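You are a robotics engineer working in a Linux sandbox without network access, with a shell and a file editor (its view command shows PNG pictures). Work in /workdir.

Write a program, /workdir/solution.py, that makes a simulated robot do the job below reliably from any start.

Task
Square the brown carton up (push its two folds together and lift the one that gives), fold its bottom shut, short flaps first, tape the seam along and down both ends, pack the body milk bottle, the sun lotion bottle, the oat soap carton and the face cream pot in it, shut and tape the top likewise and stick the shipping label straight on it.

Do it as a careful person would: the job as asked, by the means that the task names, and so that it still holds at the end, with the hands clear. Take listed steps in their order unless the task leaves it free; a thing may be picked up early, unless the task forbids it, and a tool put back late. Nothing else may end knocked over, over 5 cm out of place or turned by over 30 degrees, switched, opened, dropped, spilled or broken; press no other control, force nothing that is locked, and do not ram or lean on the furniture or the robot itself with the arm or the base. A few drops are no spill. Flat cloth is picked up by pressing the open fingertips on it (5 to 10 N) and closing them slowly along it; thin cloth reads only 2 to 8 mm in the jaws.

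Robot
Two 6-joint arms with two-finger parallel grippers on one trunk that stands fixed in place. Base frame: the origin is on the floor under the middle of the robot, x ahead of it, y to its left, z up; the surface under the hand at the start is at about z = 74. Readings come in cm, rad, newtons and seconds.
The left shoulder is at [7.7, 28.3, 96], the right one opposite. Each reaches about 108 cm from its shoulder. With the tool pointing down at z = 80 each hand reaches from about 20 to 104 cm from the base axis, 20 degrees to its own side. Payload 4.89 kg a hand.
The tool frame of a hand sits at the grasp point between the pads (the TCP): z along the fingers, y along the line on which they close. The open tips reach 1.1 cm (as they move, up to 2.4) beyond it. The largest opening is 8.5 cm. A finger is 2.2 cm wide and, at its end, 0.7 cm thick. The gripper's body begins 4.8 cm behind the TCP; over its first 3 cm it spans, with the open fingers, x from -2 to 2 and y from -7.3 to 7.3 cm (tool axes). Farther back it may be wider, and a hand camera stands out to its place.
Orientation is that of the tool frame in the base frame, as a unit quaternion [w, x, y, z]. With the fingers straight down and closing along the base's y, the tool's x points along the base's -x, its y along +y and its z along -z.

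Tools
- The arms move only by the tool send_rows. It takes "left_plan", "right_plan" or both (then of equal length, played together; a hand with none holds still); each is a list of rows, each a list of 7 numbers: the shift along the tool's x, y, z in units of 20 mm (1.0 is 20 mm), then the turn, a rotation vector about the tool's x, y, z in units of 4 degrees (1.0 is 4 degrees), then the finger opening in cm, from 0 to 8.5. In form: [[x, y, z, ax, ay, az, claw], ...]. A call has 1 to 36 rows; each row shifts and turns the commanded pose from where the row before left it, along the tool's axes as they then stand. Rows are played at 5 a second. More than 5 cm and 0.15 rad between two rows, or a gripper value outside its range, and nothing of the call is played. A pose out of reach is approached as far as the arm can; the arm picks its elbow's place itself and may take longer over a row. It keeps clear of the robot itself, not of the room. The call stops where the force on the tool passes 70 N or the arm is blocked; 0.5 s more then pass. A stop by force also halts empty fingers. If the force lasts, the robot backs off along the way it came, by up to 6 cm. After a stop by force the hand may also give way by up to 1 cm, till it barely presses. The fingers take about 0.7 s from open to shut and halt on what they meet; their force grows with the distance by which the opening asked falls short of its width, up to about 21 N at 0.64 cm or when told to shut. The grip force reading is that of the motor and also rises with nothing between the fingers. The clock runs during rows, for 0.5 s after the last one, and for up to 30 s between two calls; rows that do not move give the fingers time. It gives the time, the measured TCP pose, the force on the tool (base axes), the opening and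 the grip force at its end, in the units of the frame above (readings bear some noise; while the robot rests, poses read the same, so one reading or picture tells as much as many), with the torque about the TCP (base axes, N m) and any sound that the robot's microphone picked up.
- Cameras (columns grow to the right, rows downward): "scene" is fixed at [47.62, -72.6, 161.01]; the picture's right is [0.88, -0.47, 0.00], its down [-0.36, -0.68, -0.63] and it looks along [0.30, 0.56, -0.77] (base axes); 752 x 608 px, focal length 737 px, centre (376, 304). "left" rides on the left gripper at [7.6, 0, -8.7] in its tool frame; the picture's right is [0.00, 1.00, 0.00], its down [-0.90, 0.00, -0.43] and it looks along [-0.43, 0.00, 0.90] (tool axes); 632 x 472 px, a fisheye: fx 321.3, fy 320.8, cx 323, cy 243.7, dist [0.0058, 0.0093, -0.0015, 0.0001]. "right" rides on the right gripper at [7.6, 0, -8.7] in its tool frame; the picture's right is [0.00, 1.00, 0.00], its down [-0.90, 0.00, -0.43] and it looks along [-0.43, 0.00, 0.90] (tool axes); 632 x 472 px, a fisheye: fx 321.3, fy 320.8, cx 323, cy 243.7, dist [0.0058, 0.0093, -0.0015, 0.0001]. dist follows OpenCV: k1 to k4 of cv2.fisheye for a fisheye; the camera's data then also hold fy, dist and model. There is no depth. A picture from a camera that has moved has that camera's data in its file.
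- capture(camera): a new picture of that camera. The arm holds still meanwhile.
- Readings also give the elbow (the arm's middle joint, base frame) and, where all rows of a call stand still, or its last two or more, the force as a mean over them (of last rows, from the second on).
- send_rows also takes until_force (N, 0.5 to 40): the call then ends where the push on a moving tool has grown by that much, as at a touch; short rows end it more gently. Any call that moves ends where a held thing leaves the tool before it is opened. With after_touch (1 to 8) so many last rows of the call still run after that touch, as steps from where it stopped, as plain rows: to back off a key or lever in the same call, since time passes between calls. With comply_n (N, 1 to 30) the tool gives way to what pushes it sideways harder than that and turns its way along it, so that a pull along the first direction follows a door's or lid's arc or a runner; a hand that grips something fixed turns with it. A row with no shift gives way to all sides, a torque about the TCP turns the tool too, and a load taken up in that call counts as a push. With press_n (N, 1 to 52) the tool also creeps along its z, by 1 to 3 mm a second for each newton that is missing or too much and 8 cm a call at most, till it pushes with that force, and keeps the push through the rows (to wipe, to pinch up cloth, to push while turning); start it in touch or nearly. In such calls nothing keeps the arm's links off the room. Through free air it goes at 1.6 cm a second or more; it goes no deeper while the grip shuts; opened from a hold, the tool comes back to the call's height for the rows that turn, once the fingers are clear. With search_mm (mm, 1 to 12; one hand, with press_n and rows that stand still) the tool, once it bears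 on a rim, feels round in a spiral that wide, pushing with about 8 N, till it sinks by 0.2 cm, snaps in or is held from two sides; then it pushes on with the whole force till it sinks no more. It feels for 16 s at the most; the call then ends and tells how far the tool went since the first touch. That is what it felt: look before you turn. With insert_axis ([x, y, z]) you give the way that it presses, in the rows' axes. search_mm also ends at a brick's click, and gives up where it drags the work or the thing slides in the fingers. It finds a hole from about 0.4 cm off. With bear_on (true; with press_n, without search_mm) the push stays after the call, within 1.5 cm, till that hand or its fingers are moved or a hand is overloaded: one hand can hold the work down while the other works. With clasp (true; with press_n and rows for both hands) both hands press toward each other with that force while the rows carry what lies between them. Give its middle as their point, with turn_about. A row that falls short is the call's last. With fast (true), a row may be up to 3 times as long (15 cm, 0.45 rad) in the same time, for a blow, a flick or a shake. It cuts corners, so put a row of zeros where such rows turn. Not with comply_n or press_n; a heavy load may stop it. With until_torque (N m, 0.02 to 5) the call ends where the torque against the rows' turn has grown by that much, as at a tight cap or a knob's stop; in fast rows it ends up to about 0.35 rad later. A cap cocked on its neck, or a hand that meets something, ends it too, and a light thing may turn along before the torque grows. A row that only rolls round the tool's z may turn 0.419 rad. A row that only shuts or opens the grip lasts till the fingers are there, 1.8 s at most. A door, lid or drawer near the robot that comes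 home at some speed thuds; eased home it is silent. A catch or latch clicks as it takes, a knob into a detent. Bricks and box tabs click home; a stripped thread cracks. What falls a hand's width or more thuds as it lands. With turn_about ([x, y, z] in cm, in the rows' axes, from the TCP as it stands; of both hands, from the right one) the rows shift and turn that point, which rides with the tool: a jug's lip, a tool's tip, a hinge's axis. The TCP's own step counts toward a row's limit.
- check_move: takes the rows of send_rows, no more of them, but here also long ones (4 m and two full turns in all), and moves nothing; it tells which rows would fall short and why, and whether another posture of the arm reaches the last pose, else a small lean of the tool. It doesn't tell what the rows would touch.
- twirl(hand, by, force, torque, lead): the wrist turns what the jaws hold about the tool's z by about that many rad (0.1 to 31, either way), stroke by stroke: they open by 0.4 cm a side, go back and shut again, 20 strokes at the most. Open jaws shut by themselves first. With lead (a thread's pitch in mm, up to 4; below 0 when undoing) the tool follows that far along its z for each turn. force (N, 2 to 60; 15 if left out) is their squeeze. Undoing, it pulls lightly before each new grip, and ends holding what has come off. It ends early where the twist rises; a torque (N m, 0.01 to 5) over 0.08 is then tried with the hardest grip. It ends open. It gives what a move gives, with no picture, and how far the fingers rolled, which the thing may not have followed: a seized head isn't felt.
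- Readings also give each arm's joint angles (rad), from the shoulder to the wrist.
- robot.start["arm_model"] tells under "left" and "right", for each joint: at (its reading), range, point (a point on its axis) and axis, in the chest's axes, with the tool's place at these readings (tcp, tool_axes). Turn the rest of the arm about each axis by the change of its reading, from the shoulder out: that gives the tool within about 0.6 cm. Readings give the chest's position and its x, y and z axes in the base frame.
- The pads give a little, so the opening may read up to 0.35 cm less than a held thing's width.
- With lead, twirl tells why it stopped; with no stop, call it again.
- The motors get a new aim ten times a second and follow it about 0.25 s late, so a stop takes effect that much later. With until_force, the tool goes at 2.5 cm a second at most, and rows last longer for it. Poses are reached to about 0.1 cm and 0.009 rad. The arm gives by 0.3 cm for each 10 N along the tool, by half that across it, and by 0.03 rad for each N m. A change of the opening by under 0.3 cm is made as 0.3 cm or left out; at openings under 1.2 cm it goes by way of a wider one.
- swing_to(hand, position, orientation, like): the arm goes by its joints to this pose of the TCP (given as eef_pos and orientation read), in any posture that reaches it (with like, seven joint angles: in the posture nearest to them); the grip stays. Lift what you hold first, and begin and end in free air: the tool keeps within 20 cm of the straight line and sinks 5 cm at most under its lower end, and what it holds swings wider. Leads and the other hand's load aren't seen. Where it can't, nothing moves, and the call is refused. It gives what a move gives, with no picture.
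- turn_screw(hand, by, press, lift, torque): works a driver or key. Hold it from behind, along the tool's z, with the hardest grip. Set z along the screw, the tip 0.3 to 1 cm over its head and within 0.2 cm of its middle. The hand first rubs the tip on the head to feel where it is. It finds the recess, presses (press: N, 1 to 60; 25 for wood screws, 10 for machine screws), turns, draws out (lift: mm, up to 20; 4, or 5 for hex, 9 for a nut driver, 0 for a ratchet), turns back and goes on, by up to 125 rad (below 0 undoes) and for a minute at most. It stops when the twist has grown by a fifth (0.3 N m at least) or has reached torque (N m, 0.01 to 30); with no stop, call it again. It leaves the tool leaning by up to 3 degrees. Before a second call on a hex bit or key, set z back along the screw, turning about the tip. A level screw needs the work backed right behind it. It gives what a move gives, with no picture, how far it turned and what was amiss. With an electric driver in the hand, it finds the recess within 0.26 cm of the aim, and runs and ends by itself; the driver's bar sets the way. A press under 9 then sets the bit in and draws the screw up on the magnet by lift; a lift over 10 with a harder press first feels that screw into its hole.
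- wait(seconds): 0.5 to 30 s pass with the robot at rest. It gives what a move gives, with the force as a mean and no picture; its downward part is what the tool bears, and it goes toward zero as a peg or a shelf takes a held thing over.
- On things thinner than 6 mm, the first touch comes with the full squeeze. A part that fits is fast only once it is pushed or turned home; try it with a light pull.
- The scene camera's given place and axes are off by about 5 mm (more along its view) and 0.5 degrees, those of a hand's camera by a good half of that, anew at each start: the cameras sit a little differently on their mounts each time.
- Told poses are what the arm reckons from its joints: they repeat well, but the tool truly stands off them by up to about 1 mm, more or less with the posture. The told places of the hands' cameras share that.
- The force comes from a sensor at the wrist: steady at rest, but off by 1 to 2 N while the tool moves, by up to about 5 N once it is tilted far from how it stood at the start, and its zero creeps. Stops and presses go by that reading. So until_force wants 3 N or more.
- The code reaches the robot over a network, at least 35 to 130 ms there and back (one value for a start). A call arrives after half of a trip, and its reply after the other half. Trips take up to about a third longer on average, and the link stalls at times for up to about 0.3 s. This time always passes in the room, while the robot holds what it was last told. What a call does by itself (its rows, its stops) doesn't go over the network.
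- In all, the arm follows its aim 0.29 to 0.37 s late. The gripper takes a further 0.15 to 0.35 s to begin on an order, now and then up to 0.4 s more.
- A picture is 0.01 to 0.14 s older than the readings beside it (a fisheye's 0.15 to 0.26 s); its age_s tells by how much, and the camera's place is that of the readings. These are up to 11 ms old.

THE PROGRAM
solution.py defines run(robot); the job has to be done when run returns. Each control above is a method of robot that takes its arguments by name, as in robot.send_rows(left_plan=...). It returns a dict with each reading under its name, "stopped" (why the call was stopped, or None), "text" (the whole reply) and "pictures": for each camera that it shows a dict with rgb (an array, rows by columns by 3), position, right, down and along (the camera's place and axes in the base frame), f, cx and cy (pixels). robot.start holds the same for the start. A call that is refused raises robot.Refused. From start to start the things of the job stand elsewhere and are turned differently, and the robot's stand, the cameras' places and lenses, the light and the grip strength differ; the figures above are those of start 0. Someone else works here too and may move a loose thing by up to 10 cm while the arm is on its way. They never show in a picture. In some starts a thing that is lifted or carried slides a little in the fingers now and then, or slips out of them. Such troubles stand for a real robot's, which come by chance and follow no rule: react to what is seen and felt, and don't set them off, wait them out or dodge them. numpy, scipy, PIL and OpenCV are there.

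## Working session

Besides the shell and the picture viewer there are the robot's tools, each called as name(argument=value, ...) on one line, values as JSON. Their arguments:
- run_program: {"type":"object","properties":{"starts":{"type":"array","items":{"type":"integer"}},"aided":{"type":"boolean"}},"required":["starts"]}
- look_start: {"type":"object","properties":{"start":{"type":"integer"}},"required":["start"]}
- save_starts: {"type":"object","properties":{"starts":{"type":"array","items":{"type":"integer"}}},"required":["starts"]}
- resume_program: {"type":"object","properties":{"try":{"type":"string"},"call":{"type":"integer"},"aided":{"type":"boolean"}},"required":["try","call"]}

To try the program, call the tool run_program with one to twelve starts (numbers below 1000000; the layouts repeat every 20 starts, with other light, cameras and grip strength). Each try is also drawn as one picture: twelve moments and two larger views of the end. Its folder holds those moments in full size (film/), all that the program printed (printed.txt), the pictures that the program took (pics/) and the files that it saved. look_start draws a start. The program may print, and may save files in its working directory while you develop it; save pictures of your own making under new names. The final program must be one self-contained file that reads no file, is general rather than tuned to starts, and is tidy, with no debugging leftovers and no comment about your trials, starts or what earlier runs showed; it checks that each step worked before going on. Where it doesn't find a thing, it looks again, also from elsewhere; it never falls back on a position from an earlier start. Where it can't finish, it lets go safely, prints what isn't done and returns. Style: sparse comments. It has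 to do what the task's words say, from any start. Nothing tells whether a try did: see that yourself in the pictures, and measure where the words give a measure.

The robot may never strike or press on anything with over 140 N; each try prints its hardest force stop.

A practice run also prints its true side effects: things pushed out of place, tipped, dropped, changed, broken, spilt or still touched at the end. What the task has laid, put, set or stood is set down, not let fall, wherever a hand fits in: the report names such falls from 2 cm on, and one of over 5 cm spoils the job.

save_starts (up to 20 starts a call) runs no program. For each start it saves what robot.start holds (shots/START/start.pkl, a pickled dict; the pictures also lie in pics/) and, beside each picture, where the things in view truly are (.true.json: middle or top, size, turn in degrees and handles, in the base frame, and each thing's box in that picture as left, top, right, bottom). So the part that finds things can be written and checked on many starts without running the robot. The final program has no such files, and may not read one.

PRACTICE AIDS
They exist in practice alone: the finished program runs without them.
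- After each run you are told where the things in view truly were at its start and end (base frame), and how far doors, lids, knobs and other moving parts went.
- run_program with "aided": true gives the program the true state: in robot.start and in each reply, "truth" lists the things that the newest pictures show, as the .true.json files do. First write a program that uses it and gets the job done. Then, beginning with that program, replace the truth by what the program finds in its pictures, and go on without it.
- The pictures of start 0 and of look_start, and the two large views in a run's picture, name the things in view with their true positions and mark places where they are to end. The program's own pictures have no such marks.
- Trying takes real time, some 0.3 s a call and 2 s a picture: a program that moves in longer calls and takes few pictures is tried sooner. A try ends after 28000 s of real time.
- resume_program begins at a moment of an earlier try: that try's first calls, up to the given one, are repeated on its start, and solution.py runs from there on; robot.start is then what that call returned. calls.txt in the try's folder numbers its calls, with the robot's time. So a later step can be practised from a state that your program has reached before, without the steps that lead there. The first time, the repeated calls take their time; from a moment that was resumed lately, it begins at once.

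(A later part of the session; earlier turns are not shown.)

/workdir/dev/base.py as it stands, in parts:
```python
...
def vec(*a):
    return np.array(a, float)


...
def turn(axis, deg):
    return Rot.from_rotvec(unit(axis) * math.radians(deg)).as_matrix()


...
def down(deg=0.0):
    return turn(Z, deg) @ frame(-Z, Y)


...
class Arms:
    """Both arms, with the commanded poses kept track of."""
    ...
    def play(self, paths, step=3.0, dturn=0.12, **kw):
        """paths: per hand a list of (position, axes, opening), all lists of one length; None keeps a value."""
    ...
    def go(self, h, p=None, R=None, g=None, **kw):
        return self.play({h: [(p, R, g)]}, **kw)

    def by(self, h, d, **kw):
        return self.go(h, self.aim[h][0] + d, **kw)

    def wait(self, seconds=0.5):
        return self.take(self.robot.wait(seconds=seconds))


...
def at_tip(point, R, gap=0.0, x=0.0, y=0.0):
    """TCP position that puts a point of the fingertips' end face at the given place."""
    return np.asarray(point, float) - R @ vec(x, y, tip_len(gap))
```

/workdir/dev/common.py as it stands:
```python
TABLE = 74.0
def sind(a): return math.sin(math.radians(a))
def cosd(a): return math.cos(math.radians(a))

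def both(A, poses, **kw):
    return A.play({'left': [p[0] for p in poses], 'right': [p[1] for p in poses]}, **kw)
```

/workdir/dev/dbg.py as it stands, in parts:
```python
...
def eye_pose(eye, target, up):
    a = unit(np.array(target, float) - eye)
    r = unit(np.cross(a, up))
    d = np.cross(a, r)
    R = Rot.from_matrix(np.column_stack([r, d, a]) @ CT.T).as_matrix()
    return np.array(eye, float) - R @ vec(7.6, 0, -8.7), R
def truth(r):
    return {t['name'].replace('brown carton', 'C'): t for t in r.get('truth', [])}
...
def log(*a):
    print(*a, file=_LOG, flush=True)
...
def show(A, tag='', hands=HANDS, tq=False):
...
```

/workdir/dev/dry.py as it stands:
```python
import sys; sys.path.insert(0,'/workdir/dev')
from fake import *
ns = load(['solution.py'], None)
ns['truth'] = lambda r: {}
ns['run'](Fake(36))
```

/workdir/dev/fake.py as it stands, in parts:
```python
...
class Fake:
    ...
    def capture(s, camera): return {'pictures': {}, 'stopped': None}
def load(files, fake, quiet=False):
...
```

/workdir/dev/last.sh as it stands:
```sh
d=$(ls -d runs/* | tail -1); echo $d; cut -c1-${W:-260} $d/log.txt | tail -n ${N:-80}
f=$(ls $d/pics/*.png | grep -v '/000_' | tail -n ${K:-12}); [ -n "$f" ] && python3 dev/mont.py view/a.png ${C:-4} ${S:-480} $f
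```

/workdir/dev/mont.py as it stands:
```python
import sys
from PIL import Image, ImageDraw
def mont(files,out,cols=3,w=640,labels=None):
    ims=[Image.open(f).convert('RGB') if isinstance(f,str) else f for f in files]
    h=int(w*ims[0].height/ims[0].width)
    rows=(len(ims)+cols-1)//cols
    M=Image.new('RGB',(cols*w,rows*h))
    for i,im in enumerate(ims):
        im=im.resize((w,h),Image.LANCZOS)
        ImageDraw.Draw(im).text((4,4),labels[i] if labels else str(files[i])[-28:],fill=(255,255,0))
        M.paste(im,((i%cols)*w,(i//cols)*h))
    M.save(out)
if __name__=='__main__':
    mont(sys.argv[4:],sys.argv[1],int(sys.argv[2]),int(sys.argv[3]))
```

View /workdir/view/a.png

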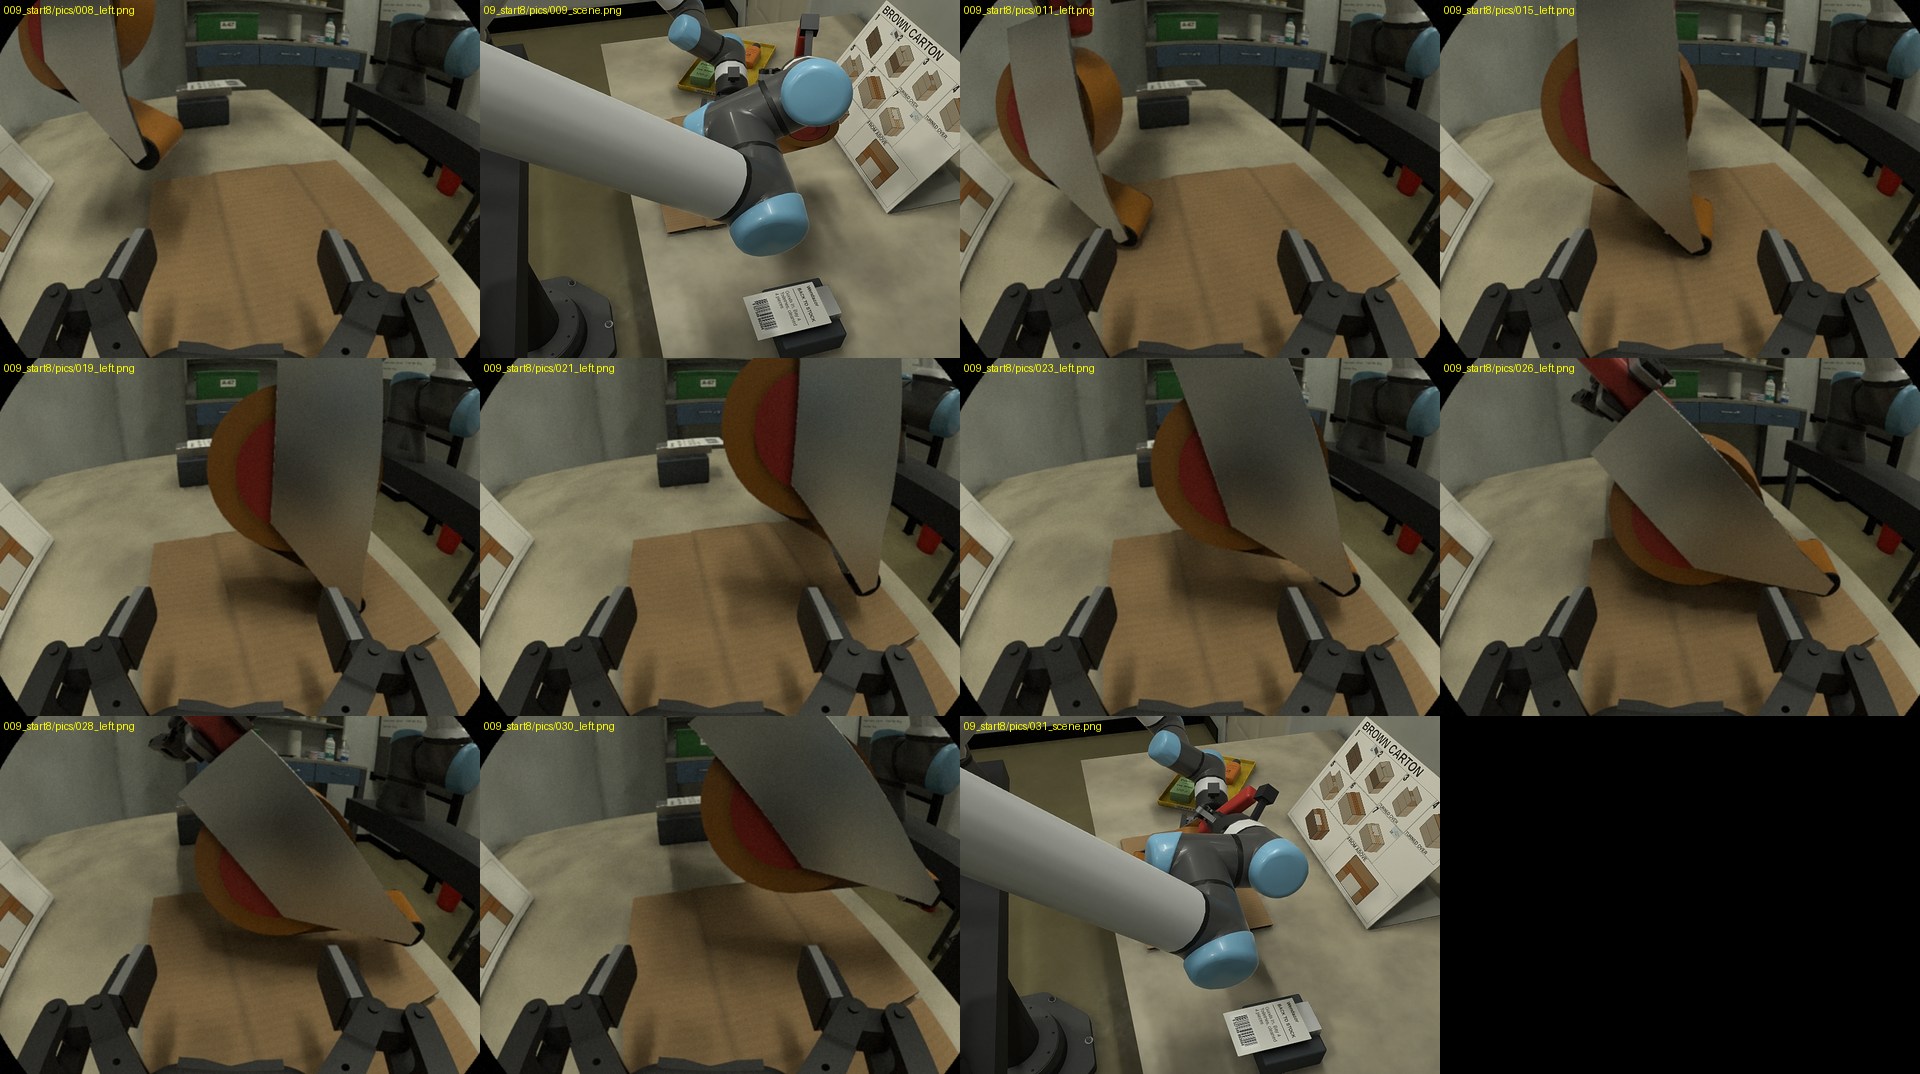

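```bash
cd /workdir; python3 - <<'E'
from PIL import Image
d='runs/009_start8/pics/'
ims=[Image.open(d+'008_left.png').crop((100,60,300,260)).resize((700,700),Image.BICUBIC),Image.open(d+'011_left.png').crop((110,170,310,370)).resize((700,700),Image.BICUBIC),Image.open(d+'015_left.png').crop((220,180,420,380)).resize((700,700),Image.BICUBIC)]
o=Image.new('RGB',(2100,700))
for i,m in enumerate(ims): o.paste(m,(700*i,0))
o.resize((1650,550)).save('view/b.png')
E
ls view
```

```text
a.png
b.png
```

View /workdir/view/b.png

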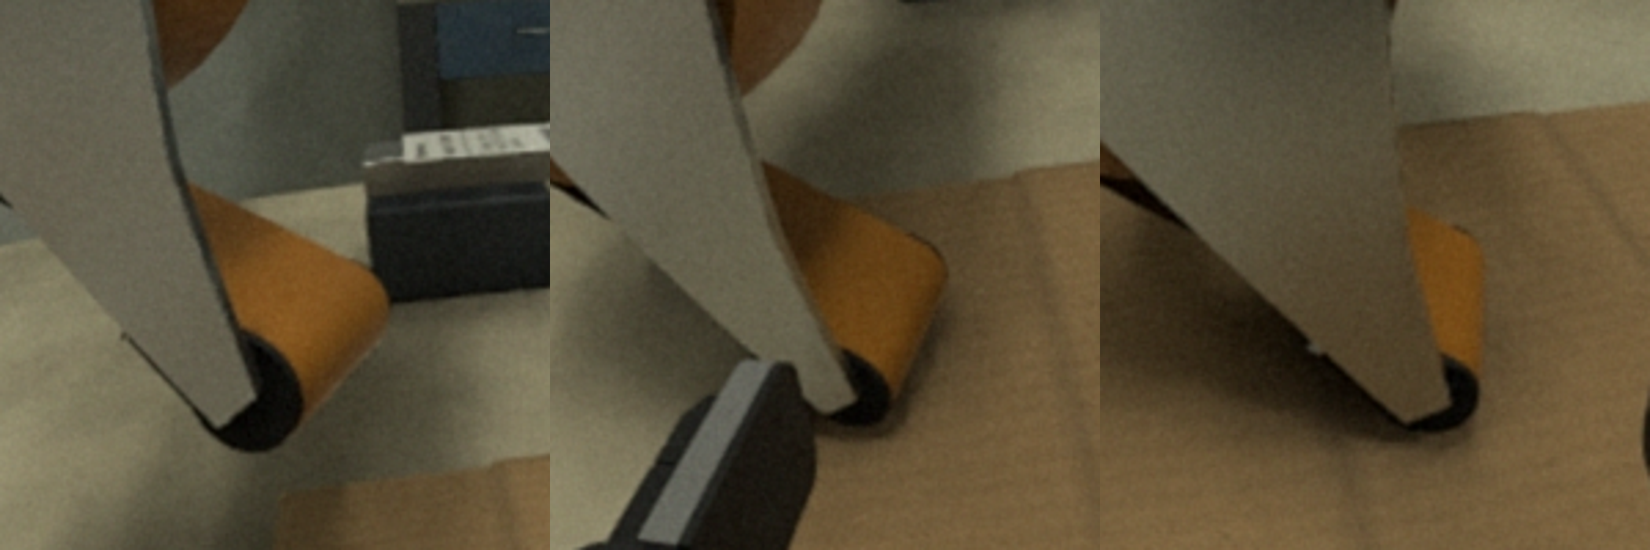

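```bash
cd /workdir; cat > dev/t7.py <<'E'
def gun_axes(d, tau):
    a = -d * sind(tau) - Z * cosd(tau)
    b = -d * cosd(tau) + Z * sind(tau)
    return np.column_stack([a, b, np.cross(a, b)])
def run(robot):
    A = Arms(robot)
    Tg = turn(Y, -30) @ down(0); tp = vec(-20.0, 3.45, 0)
    o0 = vec(70.75, -34.7, 76.9)
    p = o0 + tp
    A.play({'right': [(p + 12 * Z, Tg, 5), (p, Tg, 5), (p, Tg, 0)]}); show(A, 'grip', ['right'], tq=True)
    A.by('right', 25 * Z); show(A, 'lift', ['right'], tq=True)
    A.go('left', *eye_pose(vec(57, 28, 93), vec(55, 5, 76), Z))
    for s0, psi, tau, F, L in [(vec(58, 9.7, 76.3), 5, -15, 14, 10), (vec(62, -2, 76.6), 10, -33, 10, 12), (vec(62, -12, 76.6), 10, 20, 20, 12)]:
        d = vec(-cosd(psi), sind(psi), 0); n = np.cross(d, Z)
        def gp(o, tau):
            G = gun_axes(d, tau); return (o + G @ tp, G @ Tg, 0)
        A.go('right', *gp(s0 + 4 * Z, tau)); A.wait(); show(A, 'above', ['right'], tq=True)
        A.go('right', *gp(s0 - 2.5 * Z, tau), until_force=F, step=0.3); A.wait(1); show(A, 'touch', ['right'], tq=True)
        A.by('right', -0.3 * Z); A.wait(1); show(A, 'press', ['right'], tq=True)
        for k in range(2):
            A.by('right', d * L / 2, step=0.5); show(A, 'roll', ['right'], tq=True)
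        robot.capture(camera='left')
        A.by('right', 3 * Z, step=1); show(A, 'up', ['right'], tq=True)
        robot.capture(camera='left')
E
cat dev/base.py dev/dbg.py dev/common.py dev/t7.py > solution.py; python3 dev/dry.py | sort | uniq
```

```text
  above: 
  grip: 
  lift: 
  press: 
  roll: 
  touch: 
  up: 
```

run_program(starts=[8])

```text
start 8: the program ran to its end; ended at 74 s after 36 calls; force stops 0; side effects: tape gun is still touched; picture: runs/010_start8/film.png
truly, at the start (base frame, cm): brown carton middle [54.8, 6.2, 74.2], turned -90.0 degrees; body milk bottle middle [70.2, 44.4, 75.7], turned -35.0 degrees; brown carton inside top [50.3, 6.2, 81.8], turned -90.0 degrees; sun lotion bottle middle [77.1, 39.6, 75.7], turned -35.0 degrees; oat soap carton middle [62.2, 32.8, 75.9], turned -35.0 degrees; face cream pot middle [69.1, 28.0, 76.4], turned -35.0 degrees; shipping label middle [56.3, -44.0, 81.5], turned -90.0 degrees; brown carton back wall middle [54.8, -8.8, 75.1], turned to 178.0 degrees (shut 90.0, open 0.0); brown carton right wall middle [54.8, -12.3, 74.4], turned to 2.0 degrees (shut 90.0, open 0.0); brown carton back top flap middle [63.7, -8.8, 75.1], turned to 0.0 degrees (shut 90.0, open 0.0); brown carton back bottom flap middle [45.9, -8.8, 75.1], turned to 0.0 degrees (shut 90.0, open 0.0); brown carton right top flap middle [63.3, -12.3, 74.4], turned to -0.0 degrees (shut 90.0, open 0.0); brown carton right bottom flap middle [46.3, -12.3, 74.4], turned to -0.0 degrees (shut 90.0, open 0.0); yellow kit tray middle [69.9, 36.6, 74.9], turned -35.0 degrees; red tape gun middle [56.8, -29.5, 76.9], turned 0.0 degrees; brown carton front top flap middle [63.7, 6.2, 74.2], turned to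 0.0 degrees (shut 90.0, open 0.0)
truly, at the end (base frame, cm): brown carton middle [54.8, 6.2, 74.2], turned -90.0 degrees; body milk bottle middle [70.2, 44.4, 75.7], turned -35.0 degrees; brown carton inside top [50.3, 6.2, 81.8], turned -90.0 degrees; sun lotion bottle middle [77.1, 39.6, 75.7], turned -35.0 degrees; oat soap carton middle [62.2, 32.8, 75.9], turned -35.0 degrees; face cream pot middle [69.1, 28.0, 76.4], turned -35.0 degrees; shipping label middle [56.3, -44.0, 81.5], turned -90.0 degrees; red tape gun middle [50.4, -9.8, 93.9], turned -2.0 degrees; brown carton left wall middle [54.8, 9.7, 74.8], turned to 2.0 degrees (shut 90.0, open 0.0); brown carton left top flap middle [63.3, 9.7, 74.8], turned to 0.0 degrees (shut 90.0, open 0.0); brown carton left bottom flap middle [46.3, 9.7, 74.8], turned to 0.3 degrees (shut 90.0, open 0.0); brown carton front top flap middle [63.7, 6.2, 74.2], turned to 0.1 degrees (shut 90.0, open 0.0); brown carton front bottom flap middle [45.9, 6.2, 74.2], turned to 0.0 degrees (shut 90.0, open 0.0); yellow kit tray middle [69.9, 36.6, 74.9], turned -35.0 degrees; brown carton back bottom flap middle [45.9, -8.8, 75.1], turned to 0.0 degrees (shut 90.0, open 0.0); brown carton right bottom flap middle [46.3, -12.3, 74.4], turned to 0.0 degrees (shut 90.0, open 0.0)
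truly, parts that move: brown carton back wall turns from 90 (shut) to 0 (open) degrees: 178 at the start, 178 to 178 on the way, 178 at the end; brown carton right wall turns from 90 (shut) to 0 (open) degrees: 2 at the start, 2 to 2 on the way, 2 at the end; brown carton back top flap turns from 90 (shut) to 0 (open) degrees: 0 at the start, 0 to 0.5 on the way, 0.4 at the end; brown carton back bottom flap turns from 90 (shut) to 0 (open) degrees: 0 at the start, 0 to 0 on the way, 0 at the end; brown carton right top flap turns from 90 (shut) to 0 (open) degrees: -0 at the start, -0 to -0 on the way, -0 at the end; brown carton right bottom flap turns from 90 (shut) to 0 (open) degrees: -0 at the start, -0 to -0 on the way, 0 at the end; brown carton front top flap turns from 90 (shut) to 0 (open) degrees: 0 at the start, 0 to 0.1 on the way, 0.1 at the end; brown carton left wall turns from 90 (shut) to 0 (open) degrees: 2 at the start, 2 to 2 on the way, 2 at the end
```

```bash
cd /workdir; W=150 C=3 bash dev/last.sh
```

```text
runs/010_start8
5 grip: r(50.7 -31.2 76.9) F(-0.1 -0.9 0.3) T[0.0, -0.24, -0.03] g2.2   
7 lift: r(50.7 -31.2 101.9) F(0.0 -0.4 -4.9) T[-0.04, 0.27, 0.03] g2.2   
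17 above: r(66.5 9.0 98.7) F(1.1 0.5 -4.0) T[-0.1, 0.0, 0.17] g2.2   
23 touch: r(66.5 8.9 94.7) F(1.1 0.9 -1.6) T[-0.01, 0.31, 0.13] g2.2   
26 press: r(66.5 8.9 94.7) F(2.1 0.7 4.6) T[0.04, 0.64, 0.16] g2.2   
29 roll: r(61.6 9.3 94.6) F(2.8 1.3 6.5) T[0.08, 0.77, 0.17] g2.2   
31 roll: r(56.6 9.7 94.5) F(2.5 1.1 7.6) T[0.08, 0.82, 0.12] g2.2   
33 up: r(56.5 9.8 97.1) F(1.3 0.7 -4.4) T[-0.05, 0.01, 0.18] g2.2   
37 above: r(75.5 -4.3 95.8) F(0.9 0.8 -4.1) T[-0.13, -0.12, 0.15] g2.2   
43 touch: r(75.7 -4.4 91.3) F(1.1 0.7 -3.7) T[-0.05, -0.01, 0.17] g2.2   
46 press: r(75.7 -4.4 91.1) F(1.6 0.8 0.2) T[0.0, 0.44, 0.16] g2.2   
49 roll: r(69.8 -3.4 91.0) F(1.6 0.4 1.7) T[0.05, 0.61, 0.17] g2.2   
52 roll: r(64.0 -2.3 91.0) F(2.0 0.9 2.1) T[0.03, 0.69, 0.21] g2.2   
54 up: r(64.0 -2.3 93.9) F(1.0 0.7 -4.6) T[-0.03, -0.1, 0.14] g2.2   
57 above: r(58.6 -11.4 100.5) F(1.3 0.8 -4.7) T[-0.03, 0.19, 0.09] g2.2   
63 touch: r(58.6 -11.3 96.4) F(1.0 0.4 -1.4) T[-0.03, -0.02, 0.08] g2.2   
66 press: r(58.6 -11.3 96.3) F(-0.0 0.5 4.5) T[-0.09, -0.01, 0.07] g2.2   
69 roll: r(52.7 -10.4 96.3) F(2.3 -0.1 4.7) T[-0.22, -0.41, 0.14] g2.2   
72 roll: r(46.7 -9.4 96.4) F(2.3 0.1 5.3) T[-0.21, -0.39, 0.14] g2.2   
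74 up: r(46.7 -9.3 99.1) F(1.0 0.8 -4.5) T[-0.01, 0.16, 0.08] g2.2   
```

View /workdir/view/a.png

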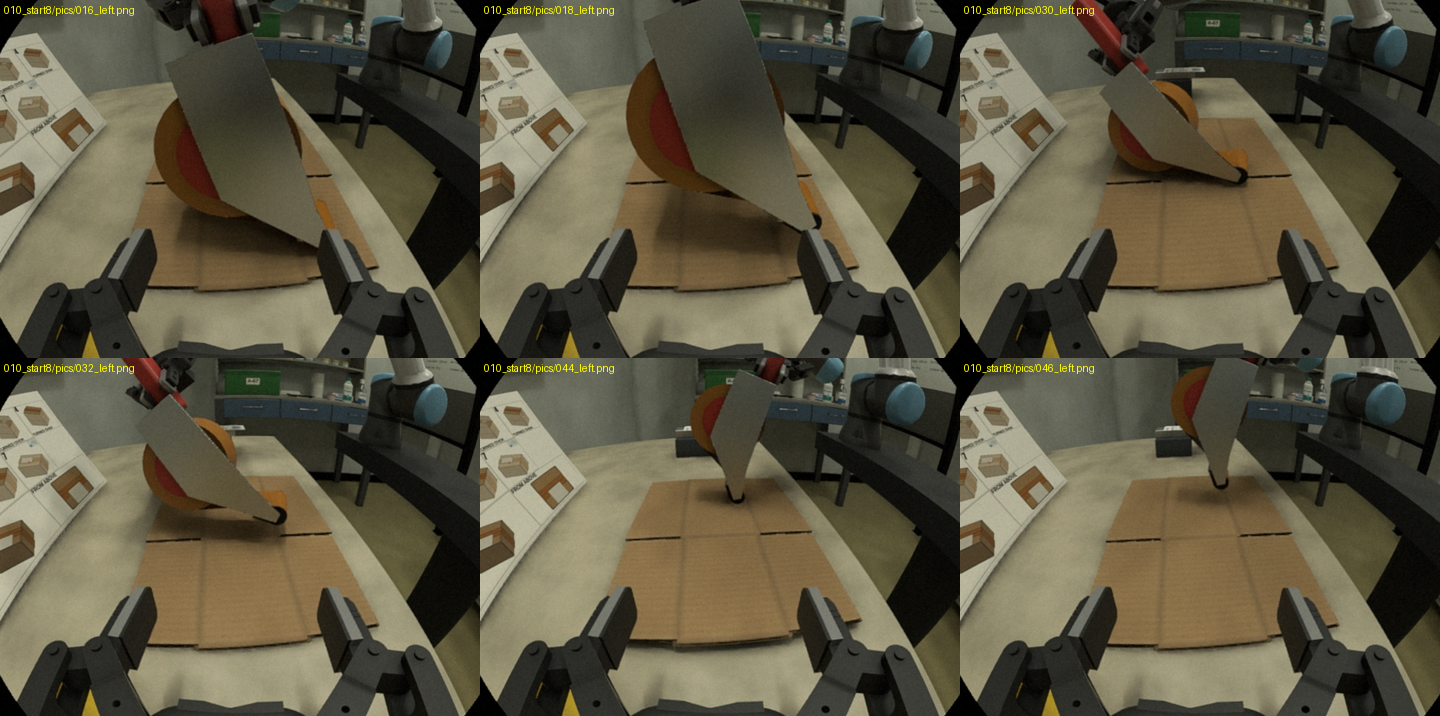

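```bash
cd /workdir; cat > dev/t7.py <<'E'
def gun_axes(d, tau):
    a = -d * sind(tau) - Z * cosd(tau)
    b = -d * cosd(tau) + Z * sind(tau)
    return np.column_stack([a, b, np.cross(a, b)])
def run(robot):
    A = Arms(robot)
    Tg = turn(Y, -30) @ down(0); tp = vec(-19.0, 3.45, 0)
    o0 = vec(70.75, -34.7, 76.9)
    p = o0 + tp
    A.play({'right': [(p + 12 * Z, Tg, 5), (p, Tg, 5), (p, Tg, 0)]}); show(A, 'grip', ['right'], tq=True)
    A.by('right', 25 * Z); show(A, 'lift', ['right'], tq=True)
    gun = lambda: truth(A.last).get('red tape gun')
    log(gun())
    A.go('left', *eye_pose(vec(57, 28, 93), vec(55, 5, 76), Z))
    d = vec(-cosd(10), sind(10), 0)
    def gp(o, tau):
        G = gun_axes(d, tau); return (o + G @ tp, G @ Tg, 0)
    A.go('right', *gp(vec(60, 0, 82), 0)); A.wait(); g = gun(); log(g)
    v = gun_axes(d, 0).T @ (np.array(g['centre']) - g['handles'][0]); sag = math.degrees(math.atan2(-v[2], v[0])); log(v, sag)
    S = turn(Y, -sag); Tg = S @ Tg
    for s0, tau, F, L in [(vec(58, 9.7, 76.3), 0, 0.6, 6), (vec(58, 4.5, 76.4), -30, .8, 6), (vec(52, -1, 76.6), 0, .6, -6), (vec(58, -6, 76.6), 0, 1.4, 6), (vec(58, -12, 76.6), 40, .8, 6)]:
        A.go('right', *gp(s0 + 2 * Z, tau)); log(gun())
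        A.go('right', *gp(s0 - 2.5 * Z, tau), until_force=5, step=0.3)
        A.by('right', -F * Z); A.wait(1); show(A, 'press', ['right'], tq=True)
        A.by('right', d * L, step=0.5); show(A, 'roll', ['right'], tq=True)
        A.by('right', 3 * Z, step=1); show(A, 'up', ['right'], tq=True)
        robot.capture(camera='left')
E
cat dev/base.py dev/dbg.py dev/common.py dev/t7.py > solution.py
```

```text
(no output)
```

run_program(starts=[8], aided=true)

```text
start 8: the program ran to its end; ended at 75 s after 40 calls; force stops 0; side effects: tape gun is still touched; picture: runs/011_start8/film.png
truly, at the start (base frame, cm): brown carton middle [54.8, 6.2, 74.2], turned -90.0 degrees; body milk bottle middle [70.2, 44.4, 75.7], turned -35.0 degrees; brown carton inside top [50.3, 6.2, 81.8], turned -90.0 degrees; sun lotion bottle middle [77.1, 39.6, 75.7], turned -35.0 degrees; oat soap carton middle [62.2, 32.8, 75.9], turned -35.0 degrees; face cream pot middle [69.1, 28.0, 76.4], turned -35.0 degrees; shipping label middle [56.3, -44.0, 81.5], turned -90.0 degrees; brown carton back wall middle [54.8, -8.8, 75.1], turned to 178.0 degrees (shut 90.0, open 0.0); brown carton right wall middle [54.8, -12.3, 74.4], turned to 2.0 degrees (shut 90.0, open 0.0); brown carton back top flap middle [63.7, -8.8, 75.1], turned to 0.0 degrees (shut 90.0, open 0.0); brown carton back bottom flap middle [45.9, -8.8, 75.1], turned to 0.0 degrees (shut 90.0, open 0.0); brown carton right top flap middle [63.3, -12.3, 74.4], turned to -0.0 degrees (shut 90.0, open 0.0); brown carton right bottom flap middle [46.3, -12.3, 74.4], turned to -0.0 degrees (shut 90.0, open 0.0); yellow kit tray middle [69.9, 36.6, 74.9], turned -35.0 degrees; red tape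 gun middle [56.8, -29.5, 76.9], turned 0.0 degrees; brown carton front top flap middle [63.7, 6.2, 74.2], turned to 0.0 degrees (shut 90.0, open 0.0)
truly, at the end (base frame, cm): brown carton middle [54.8, 6.2, 74.2], turned -90.0 degrees; body milk bottle middle [70.2, 44.4, 75.7], turned -35.0 degrees; brown carton inside top [50.3, 6.2, 81.8], turned -90.0 degrees; sun lotion bottle middle [77.1, 39.6, 75.7], turned -35.0 degrees; oat soap carton middle [62.2, 32.8, 75.9], turned -35.0 degrees; face cream pot middle [69.1, 28.0, 76.4], turned -35.0 degrees; shipping label middle [56.3, -44.0, 81.5], turned -90.0 degrees; red tape gun middle [47.3, -10.4, 92.4], turned -12.0 degrees; brown carton left wall middle [54.8, 9.7, 74.8], turned to 2.0 degrees (shut 90.0, open 0.0); brown carton left top flap middle [63.3, 9.7, 74.8], turned to 0.0 degrees (shut 90.0, open 0.0); brown carton left bottom flap middle [46.3, 9.7, 74.8], turned to 0.0 degrees (shut 90.0, open 0.0); brown carton front top flap middle [63.7, 6.2, 74.2], turned to 0.1 degrees (shut 90.0, open 0.0); brown carton back bottom flap middle [45.9, -8.8, 75.1], turned to 0.0 degrees (shut 90.0, open 0.0); brown carton front bottom flap middle [45.9, 6.2, 74.2], turned to 0.1 degrees (shut 90.0, open 0.0); brown carton right bottom flap middle [46.3, -12.3, 74.4], turned to 0.1 degrees (shut 90.0, open 0.0); yellow kit tray middle [69.9, 36.6, 74.9], turned -35.0 degrees
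truly, parts that move: brown carton back wall turns from 90 (shut) to 0 (open) degrees: 178 at the start, 178 to 178 on the way, 178 at the end; brown carton right wall turns from 90 (shut) to 0 (open) degrees: 2 at the start, 2 to 2 on the way, 2 at the end; brown carton back top flap turns from 90 (shut) to 0 (open) degrees: 0 at the start, 0 to 0 on the way, 0 at the end; brown carton back bottom flap turns from 90 (shut) to 0 (open) degrees: 0 at the start, 0 to 0 on the way, 0 at the end; brown carton right top flap turns from 90 (shut) to 0 (open) degrees: -0 at the start, -0 to 0.1 on the way, 0.1 at the end; brown carton right bottom flap turns from 90 (shut) to 0 (open) degrees: -0 at the start, -0 to 0.1 on the way, 0.1 at the end; brown carton front top flap turns from 90 (shut) to 0 (open) degrees: 0 at the start, 0 to 0.1 on the way, 0.1 at the end; brown carton left wall turns from 90 (shut) to 0 (open) degrees: 2 at the start, 2 to 2 on the way, 2 at the end
```

```bash
cd /workdir; W=170 C=3 bash dev/last.sh
```

```text
runs/011_start8
5 grip: r(51.8 -31.2 76.9) F(-0.7 -0.9 0.8) T[0.14, 0.19, 0.14] g2.2 Wr2 C(54.8 6.2 74.2)-90/0 
7 lift: r(51.8 -31.3 101.9) F(0.0 -0.4 -4.9) T[-0.04, 0.22, 0.03] g2.2 W2 C(54.8 6.2 74.2)-90/0 
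{'name': 'red tape gun', 'centre': [56.8, -29.5, 100.7], 'size': [30.7, 12.5, 5.8], 'yaw': 0.0, 'tilt': 14, 'foot_top_z': [94.1, 107.3], 'handles': [[47.8, -31.3, 103.0]]
{'name': 'red tape gun', 'centre': [65.3, 0.3, 95.9], 'size': [30.7, 12.5, 5.8], 'yaw': 79.0, 'tilt': 104, 'foot_top_z': [80.3, 111.5], 'handles': [[63.2, -1.6, 105.0]]}
[ 9.1   1.74 -2.24] 13.803690534752493
{'name': 'red tape gun', 'centre': [63.2, 8.7, 92.1], 'size': [30.7, 12.5, 5.8], 'yaw': 9.0, 'tilt': 90, 'foot_top_z': [76.7, 107.5], 'handles': [[61.4, 9.0, 101.5]]}
24 press: r(61.5 9.1 95.6) F(1.8 1.3 7.8) T[-0.02, 0.32, 0.07] g2.2 W2 C(54.8 6.2 74.2)-90/0 
27 roll: r(55.6 10.1 95.5) F(2.5 0.7 7.5) T[-0.16, 0.3, 0.14] g2.2 W2 C(54.8 6.2 74.2)-90/0 
29 up: r(55.5 10.1 98.0) F(1.1 0.6 -4.4) T[-0.03, 0.15, 0.09] g2.2 W2 C(54.8 6.2 74.2)-90/0 
{'name': 'red tape gun', 'centre': [69.2, 2.5, 87.8], 'size': [30.7, 12.5, 5.8], 'yaw': 171.0, 'tilt': 90, 'foot_top_z': [71.3, 104.2], 'handles': [[72.3, 2.1, 96.7]]}
36 press: r(70.3 2.4 91.1) F(1.8 1.1 5.9) T[-0.04, 0.98, 0.07] g2.2 W2 C(54.8 6.2 74.2)-90/0 
39 roll: r(64.4 3.5 90.9) F(1.7 1.0 5.4) T[0.02, 1.1, 0.11] g2.2 W2 C(54.8 6.2 74.2)-90/0 
40 up: r(64.3 3.4 93.5) F(0.7 0.7 -4.5) T[-0.06, -0.06, 0.09] g2.2 W2 C(54.8 6.2 74.2)-90/0 
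{'name': 'red tape gun', 'centre': [56.9, -2.0, 92.1], 'size': [30.7, 12.5, 5.8], 'yaw': -111.0, 'tilt': 89, 'foot_top_z': [76.7, 107.5], 'handles': [[55.3, -1.6, 101.5]]
47 press: r(55.4 -1.6 95.8) F(1.7 0.4 10.2) T[0.08, 0.36, 0.07] g2.2 W2 C(54.8 6.2 74.2)-90/0 
50 roll: r(61.1 -2.6 95.8) F(-1.0 0.8 6.7) T[0.11, 0.68, 0.03] g2.2 W2 C(54.8 6.2 74.2)-90/0 
52 up: r(61.2 -2.6 98.3) F(0.6 0.6 -4.8) T[0.03, 0.08, 0.05] g2.2 W2 C(54.8 6.2 74.2)-90/0 
{'name': 'red tape gun', 'centre': [63.0, -7.1, 92.5], 'size': [30.7, 12.5, 5.8], 'yaw': -123.0, 'tilt': 89, 'foot_top_z': [77.0, 107.9], 'handles': [[61.4, -6.6, 101.8]]
58 press: r(61.5 -6.8 95.7) F(2.6 -1.2 26.4) T[0.03, 0.77, 0.1] g2.2 W2 C(54.8 6.2 74.5)-90/2 
61 roll: r(55.7 -5.7 95.8) F(4.4 -0.1 29.3) T[0.2, 0.63, 0.07] g2.2 W2 C(54.8 6.2 74.2)-90/0 
62 up: r(55.4 -5.6 97.4) F(0.4 0.5 -4.5) T[0.01, 0.07, 0.05] g2.2 W2 C(54.8 6.2 74.2)-90/0 
{'name': 'red tape gun', 'centre': [53.1, -11.3, 92.3], 'size': [30.7, 12.5, 5.8], 'yaw': -12.0, 'tilt': 89, 'foot_top_z': [76.4, 108.2], 'handles': [[46.0, -9.8, 98.5]]}
70 press: r(48.5 -10.4 92.7) F(0.6 0.2 6.3) T[-0.1, -0.81, 0.07] g2.2 W2 C(54.8 6.2 74.6)-90/2 
73 roll: r(42.7 -9.4 92.8) F(1.9 -0.6 4.5) T[-0.16, -0.88, 0.04] g2.2 W2 C(54.8 6.2 74.6)-90/2 
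75 up: r(42.7 -9.3 95.3) F(1.0 0.0 -4.9) T[0.11, 0.19, 0.08] g2.2 W2 C(54.8 6.2 74.2)-90/0 
```

View /workdir/view/a.png

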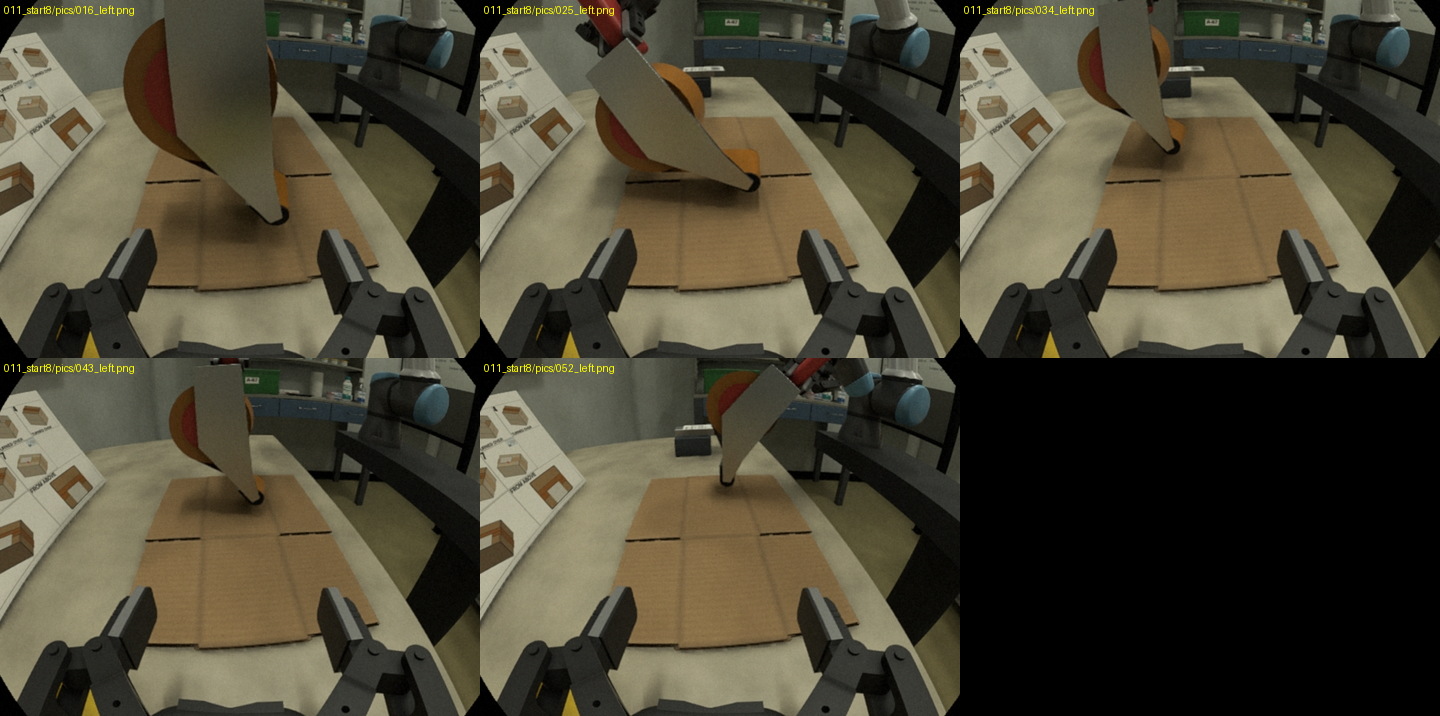

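```bash
cd /workdir; cat > dev/lay.py <<'E'
import json, glob, numpy as np, math
def things(s):
    T = {}
    for f in glob.glob('/workdir/shots/%d/pics/*.true.json' % s):
        t = json.load(open(f))
        for k in (t if isinstance(t, list) else t['things']): T[k['name']] = k
    return T
def rect(c, w, h, yaw):
    a = math.radians(yaw); u = np.array([math.cos(a), math.sin(a)]); v = np.array([-u[1], u[0]])
    return np.array([np.array(c[:2]) + i * w / 2 * u + j * h / 2 * v for i, j in ((-1, -1), (1, -1), (1, 1), (-1, 1))])
if __name__ == '__main__':
    import cv2
    S = 3.0; im = np.full((4 * 240, 5 * 400, 3), 255, np.uint8)
    for s in range(20):
        T = things(s); o = np.array([s % 5 * 400, s // 5 * 240])
        px = lambda P: (o + np.stack([200 - np.array(P)[..., 1] * S, 240 - (np.array(P)[..., 0] - 30) * S], -1)).astype(np.int32)
        def poly(P, col): cv2.polylines(im, [px(P)], True, col, 1, cv2.LINE_AA)
        for x in (40, 60, 80, 100): poly([[x, -65], [x, 65]], (225, 225, 225))
        for y in (-40, -20, 0, 20, 40): poly([[32, y], [108, y]], (225, 225, 225))
        for n, col in (('yellow kit tray', (0, 170, 200)), ('shipping label', (0, 0, 0)), ('oat soap carton', (0, 160, 0)), ('face cream pot', (200, 0, 0))):
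            if n in T: t = T[n]; poly(rect(t['centre'], *t['size'][:2], t['yaw']), col)
        if 'red tape gun' in T:
            t = T['red tape gun']; a = math.radians(t['yaw']); u = np.array([math.cos(a), math.sin(a)]); v = np.array([-u[1], u[0]]); c = np.array(t['centre'][:2])
            poly(rect(c - 9.2 * u - 1.75 * v, 12.6, 2.2, t['yaw']), (0, 0, 220)); cv2.circle(im, tuple(px(c + 3.4 * u + .7 * v)), int(5.4 * S), (0, 0, 220)); cv2.circle(im, tuple(px(c + 13.95 * u - 5.2 * v)), 4, (0, 0, 220))
        if 'brown carton' in T:
            t = T['brown carton']; a = math.radians(t['yaw']); u = np.array([math.cos(a), math.sin(a)])
            poly(rect(np.array(t['centre'][:2]) + 7.5 * u, 37, 25.3, t['yaw']), (40, 90, 150))
        if 'leaflet' in T: t = T['leaflet']; poly(rect(t['centre'], *t['size'][:2], t['yaw']), (120, 120, 120))
        cv2.putText(im, str(s), tuple(o + [5, 20]), 0, .6, (0, 0, 0))
    cv2.imwrite('/workdir/view/b.png', im)
    print(things(8).get('leaflet'))
E
python3 dev/lay.py
```

```text
None
```

View /workdir/view/b.png

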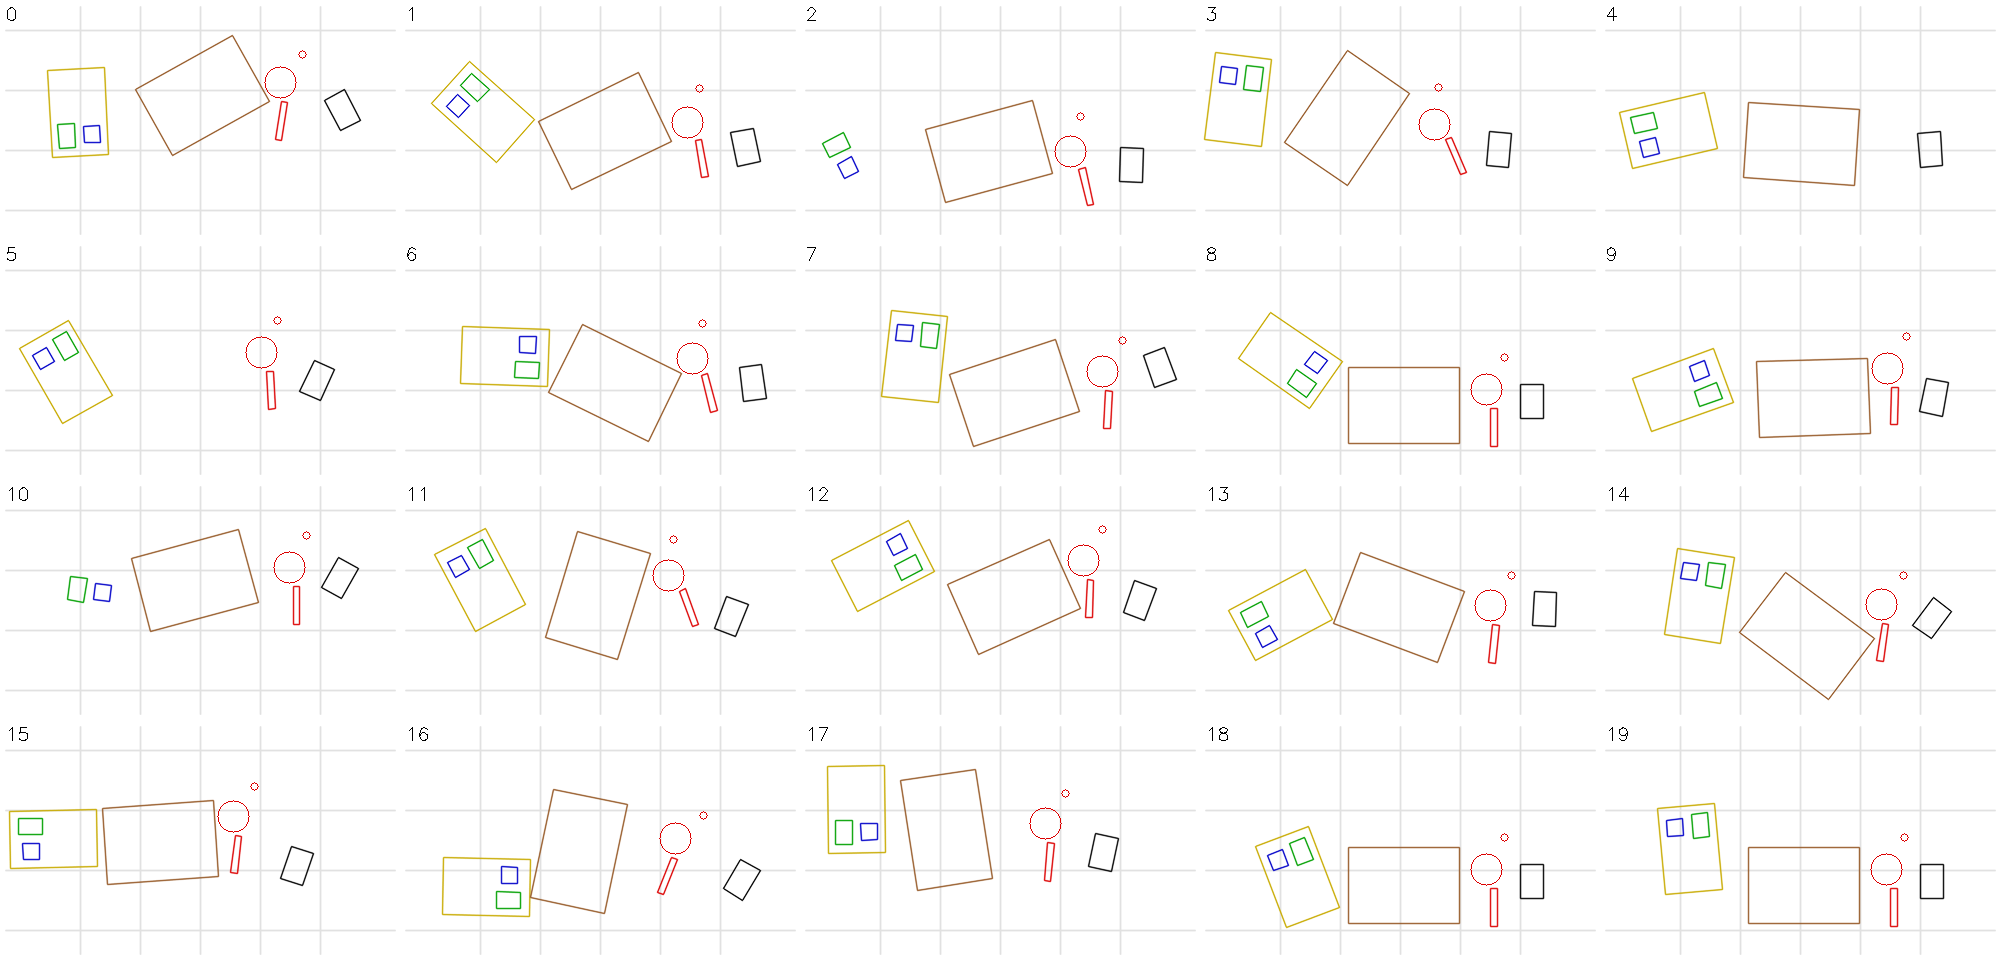

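```bash
cd /workdir; cat > dev/t8.py <<'E'
def square(A, x0, yl):
    def pose(th, squeeze=0.0, clear=0.5, up=0.0):
        y = yl - 11 * (1 - cosd(min(th, 90))) + 0.12 * max(0, th - 108)
        tl = float(np.clip((th - 50) * 0.75, 0, 44))
        R = turn(X, -tl) @ down(-90)
        hz = 0.15 + 2.2 * sind(tl)
        yy = y + 0.3 - (max(0, hz - 0.3) * cosd(th) / sind(th) if th > 50 else 0) - squeeze
        L = (at_tip(vec(x0, yy, TABLE + hz + up), R, 5.0, x=-1.1), R, 5.0)
        t = float(np.interp(th, [20, 60, 100, 145], [22, 33, 33, 17])); g = 5.0
        R = turn(X, t) @ down(0)
        top = TABLE + 15 * sind(th) + float(np.interp(th, [0, 90, 145], [0.75, 0.4, 0.45]))
        depth = g * sind(t) - clear
        cy = y - 22 - 15 * cosd(th) - 0.3 + depth / math.tan(math.radians(max(th, 90 - t))) + squeeze
        return L, (at_tip(vec(x0, cy, top - depth + up), R, g, y=-g / 2), R, g)
    both(A, [pose(2, -0.8, 0.95, 15), pose(2, -0.8, 0.95)]); show(A, 'down')
    both(A, [pose(2, 1.3, .95)], step=0.5); show(A, 'push')
    both(A, [pose(5, 1.3, .9), pose(10, 1.2, .7)], step=0.4); show(A, 'lift')
    both(A, [pose(15, .9), pose(20, .6), pose(30, .4)], step=0.7); show(A, 'lift')
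    both(A, [pose(t, .2) for t in range(40, 71, 10)], step=1.2); show(A, 'up')
    both(A, [pose(t, .1) for t in range(80, 101, 10)], step=1.2); show(A, 'up'); log(truth(A.last).get('C back wall'))
    both(A, [pose(108, 0, 0), pose(108, 0, -0.4)], step=0.6); show(A, 'press'); log(truth(A.last).get('C back wall'))
    robot = A.robot; robot.capture(camera='scene')
    p, R, g = pose(108)[0]
    A.play({'left': [(p - 6 * R[:, 2] + 2 * Y, R, g), (p + 10 * Y + 14 * Z, R, g)]}); show(A, 'left away')
    for t in (120, 132, 142):
        A.play({'right': [pose(t - 6, 0, -0.3)[1], pose(t, 0, -0.2)[1]]}, step=1); show(A, 'bend', ['right'])
    robot.capture(camera='scene'); robot.capture(camera='left')
    A.play({'right': [pose(t, 0, 0)[1] for t in (130, 120, 110)] + [pose(t, 0, 0.6)[1] for t in (100, 90, 80)] + [pose(80, -1, 3)[1]]}, step=1.2); A.wait(); show(A, 'back')
    log(truth(A.last).get('C back wall'))

def run(robot):
    A = Arms(robot)
    square(A, 53.0, 17.2)
    robot.capture(camera='scene')
E
cat dev/base.py dev/dbg.py dev/common.py dev/t8.py > solution.py; python3 dev/dry.py
```

```text
  down: 
  push: 
  lift: 
  lift: 
  up: 
  up: 
  press: 
  left away: 
  bend: 
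  bend: 
  bend: 
  back: 
```

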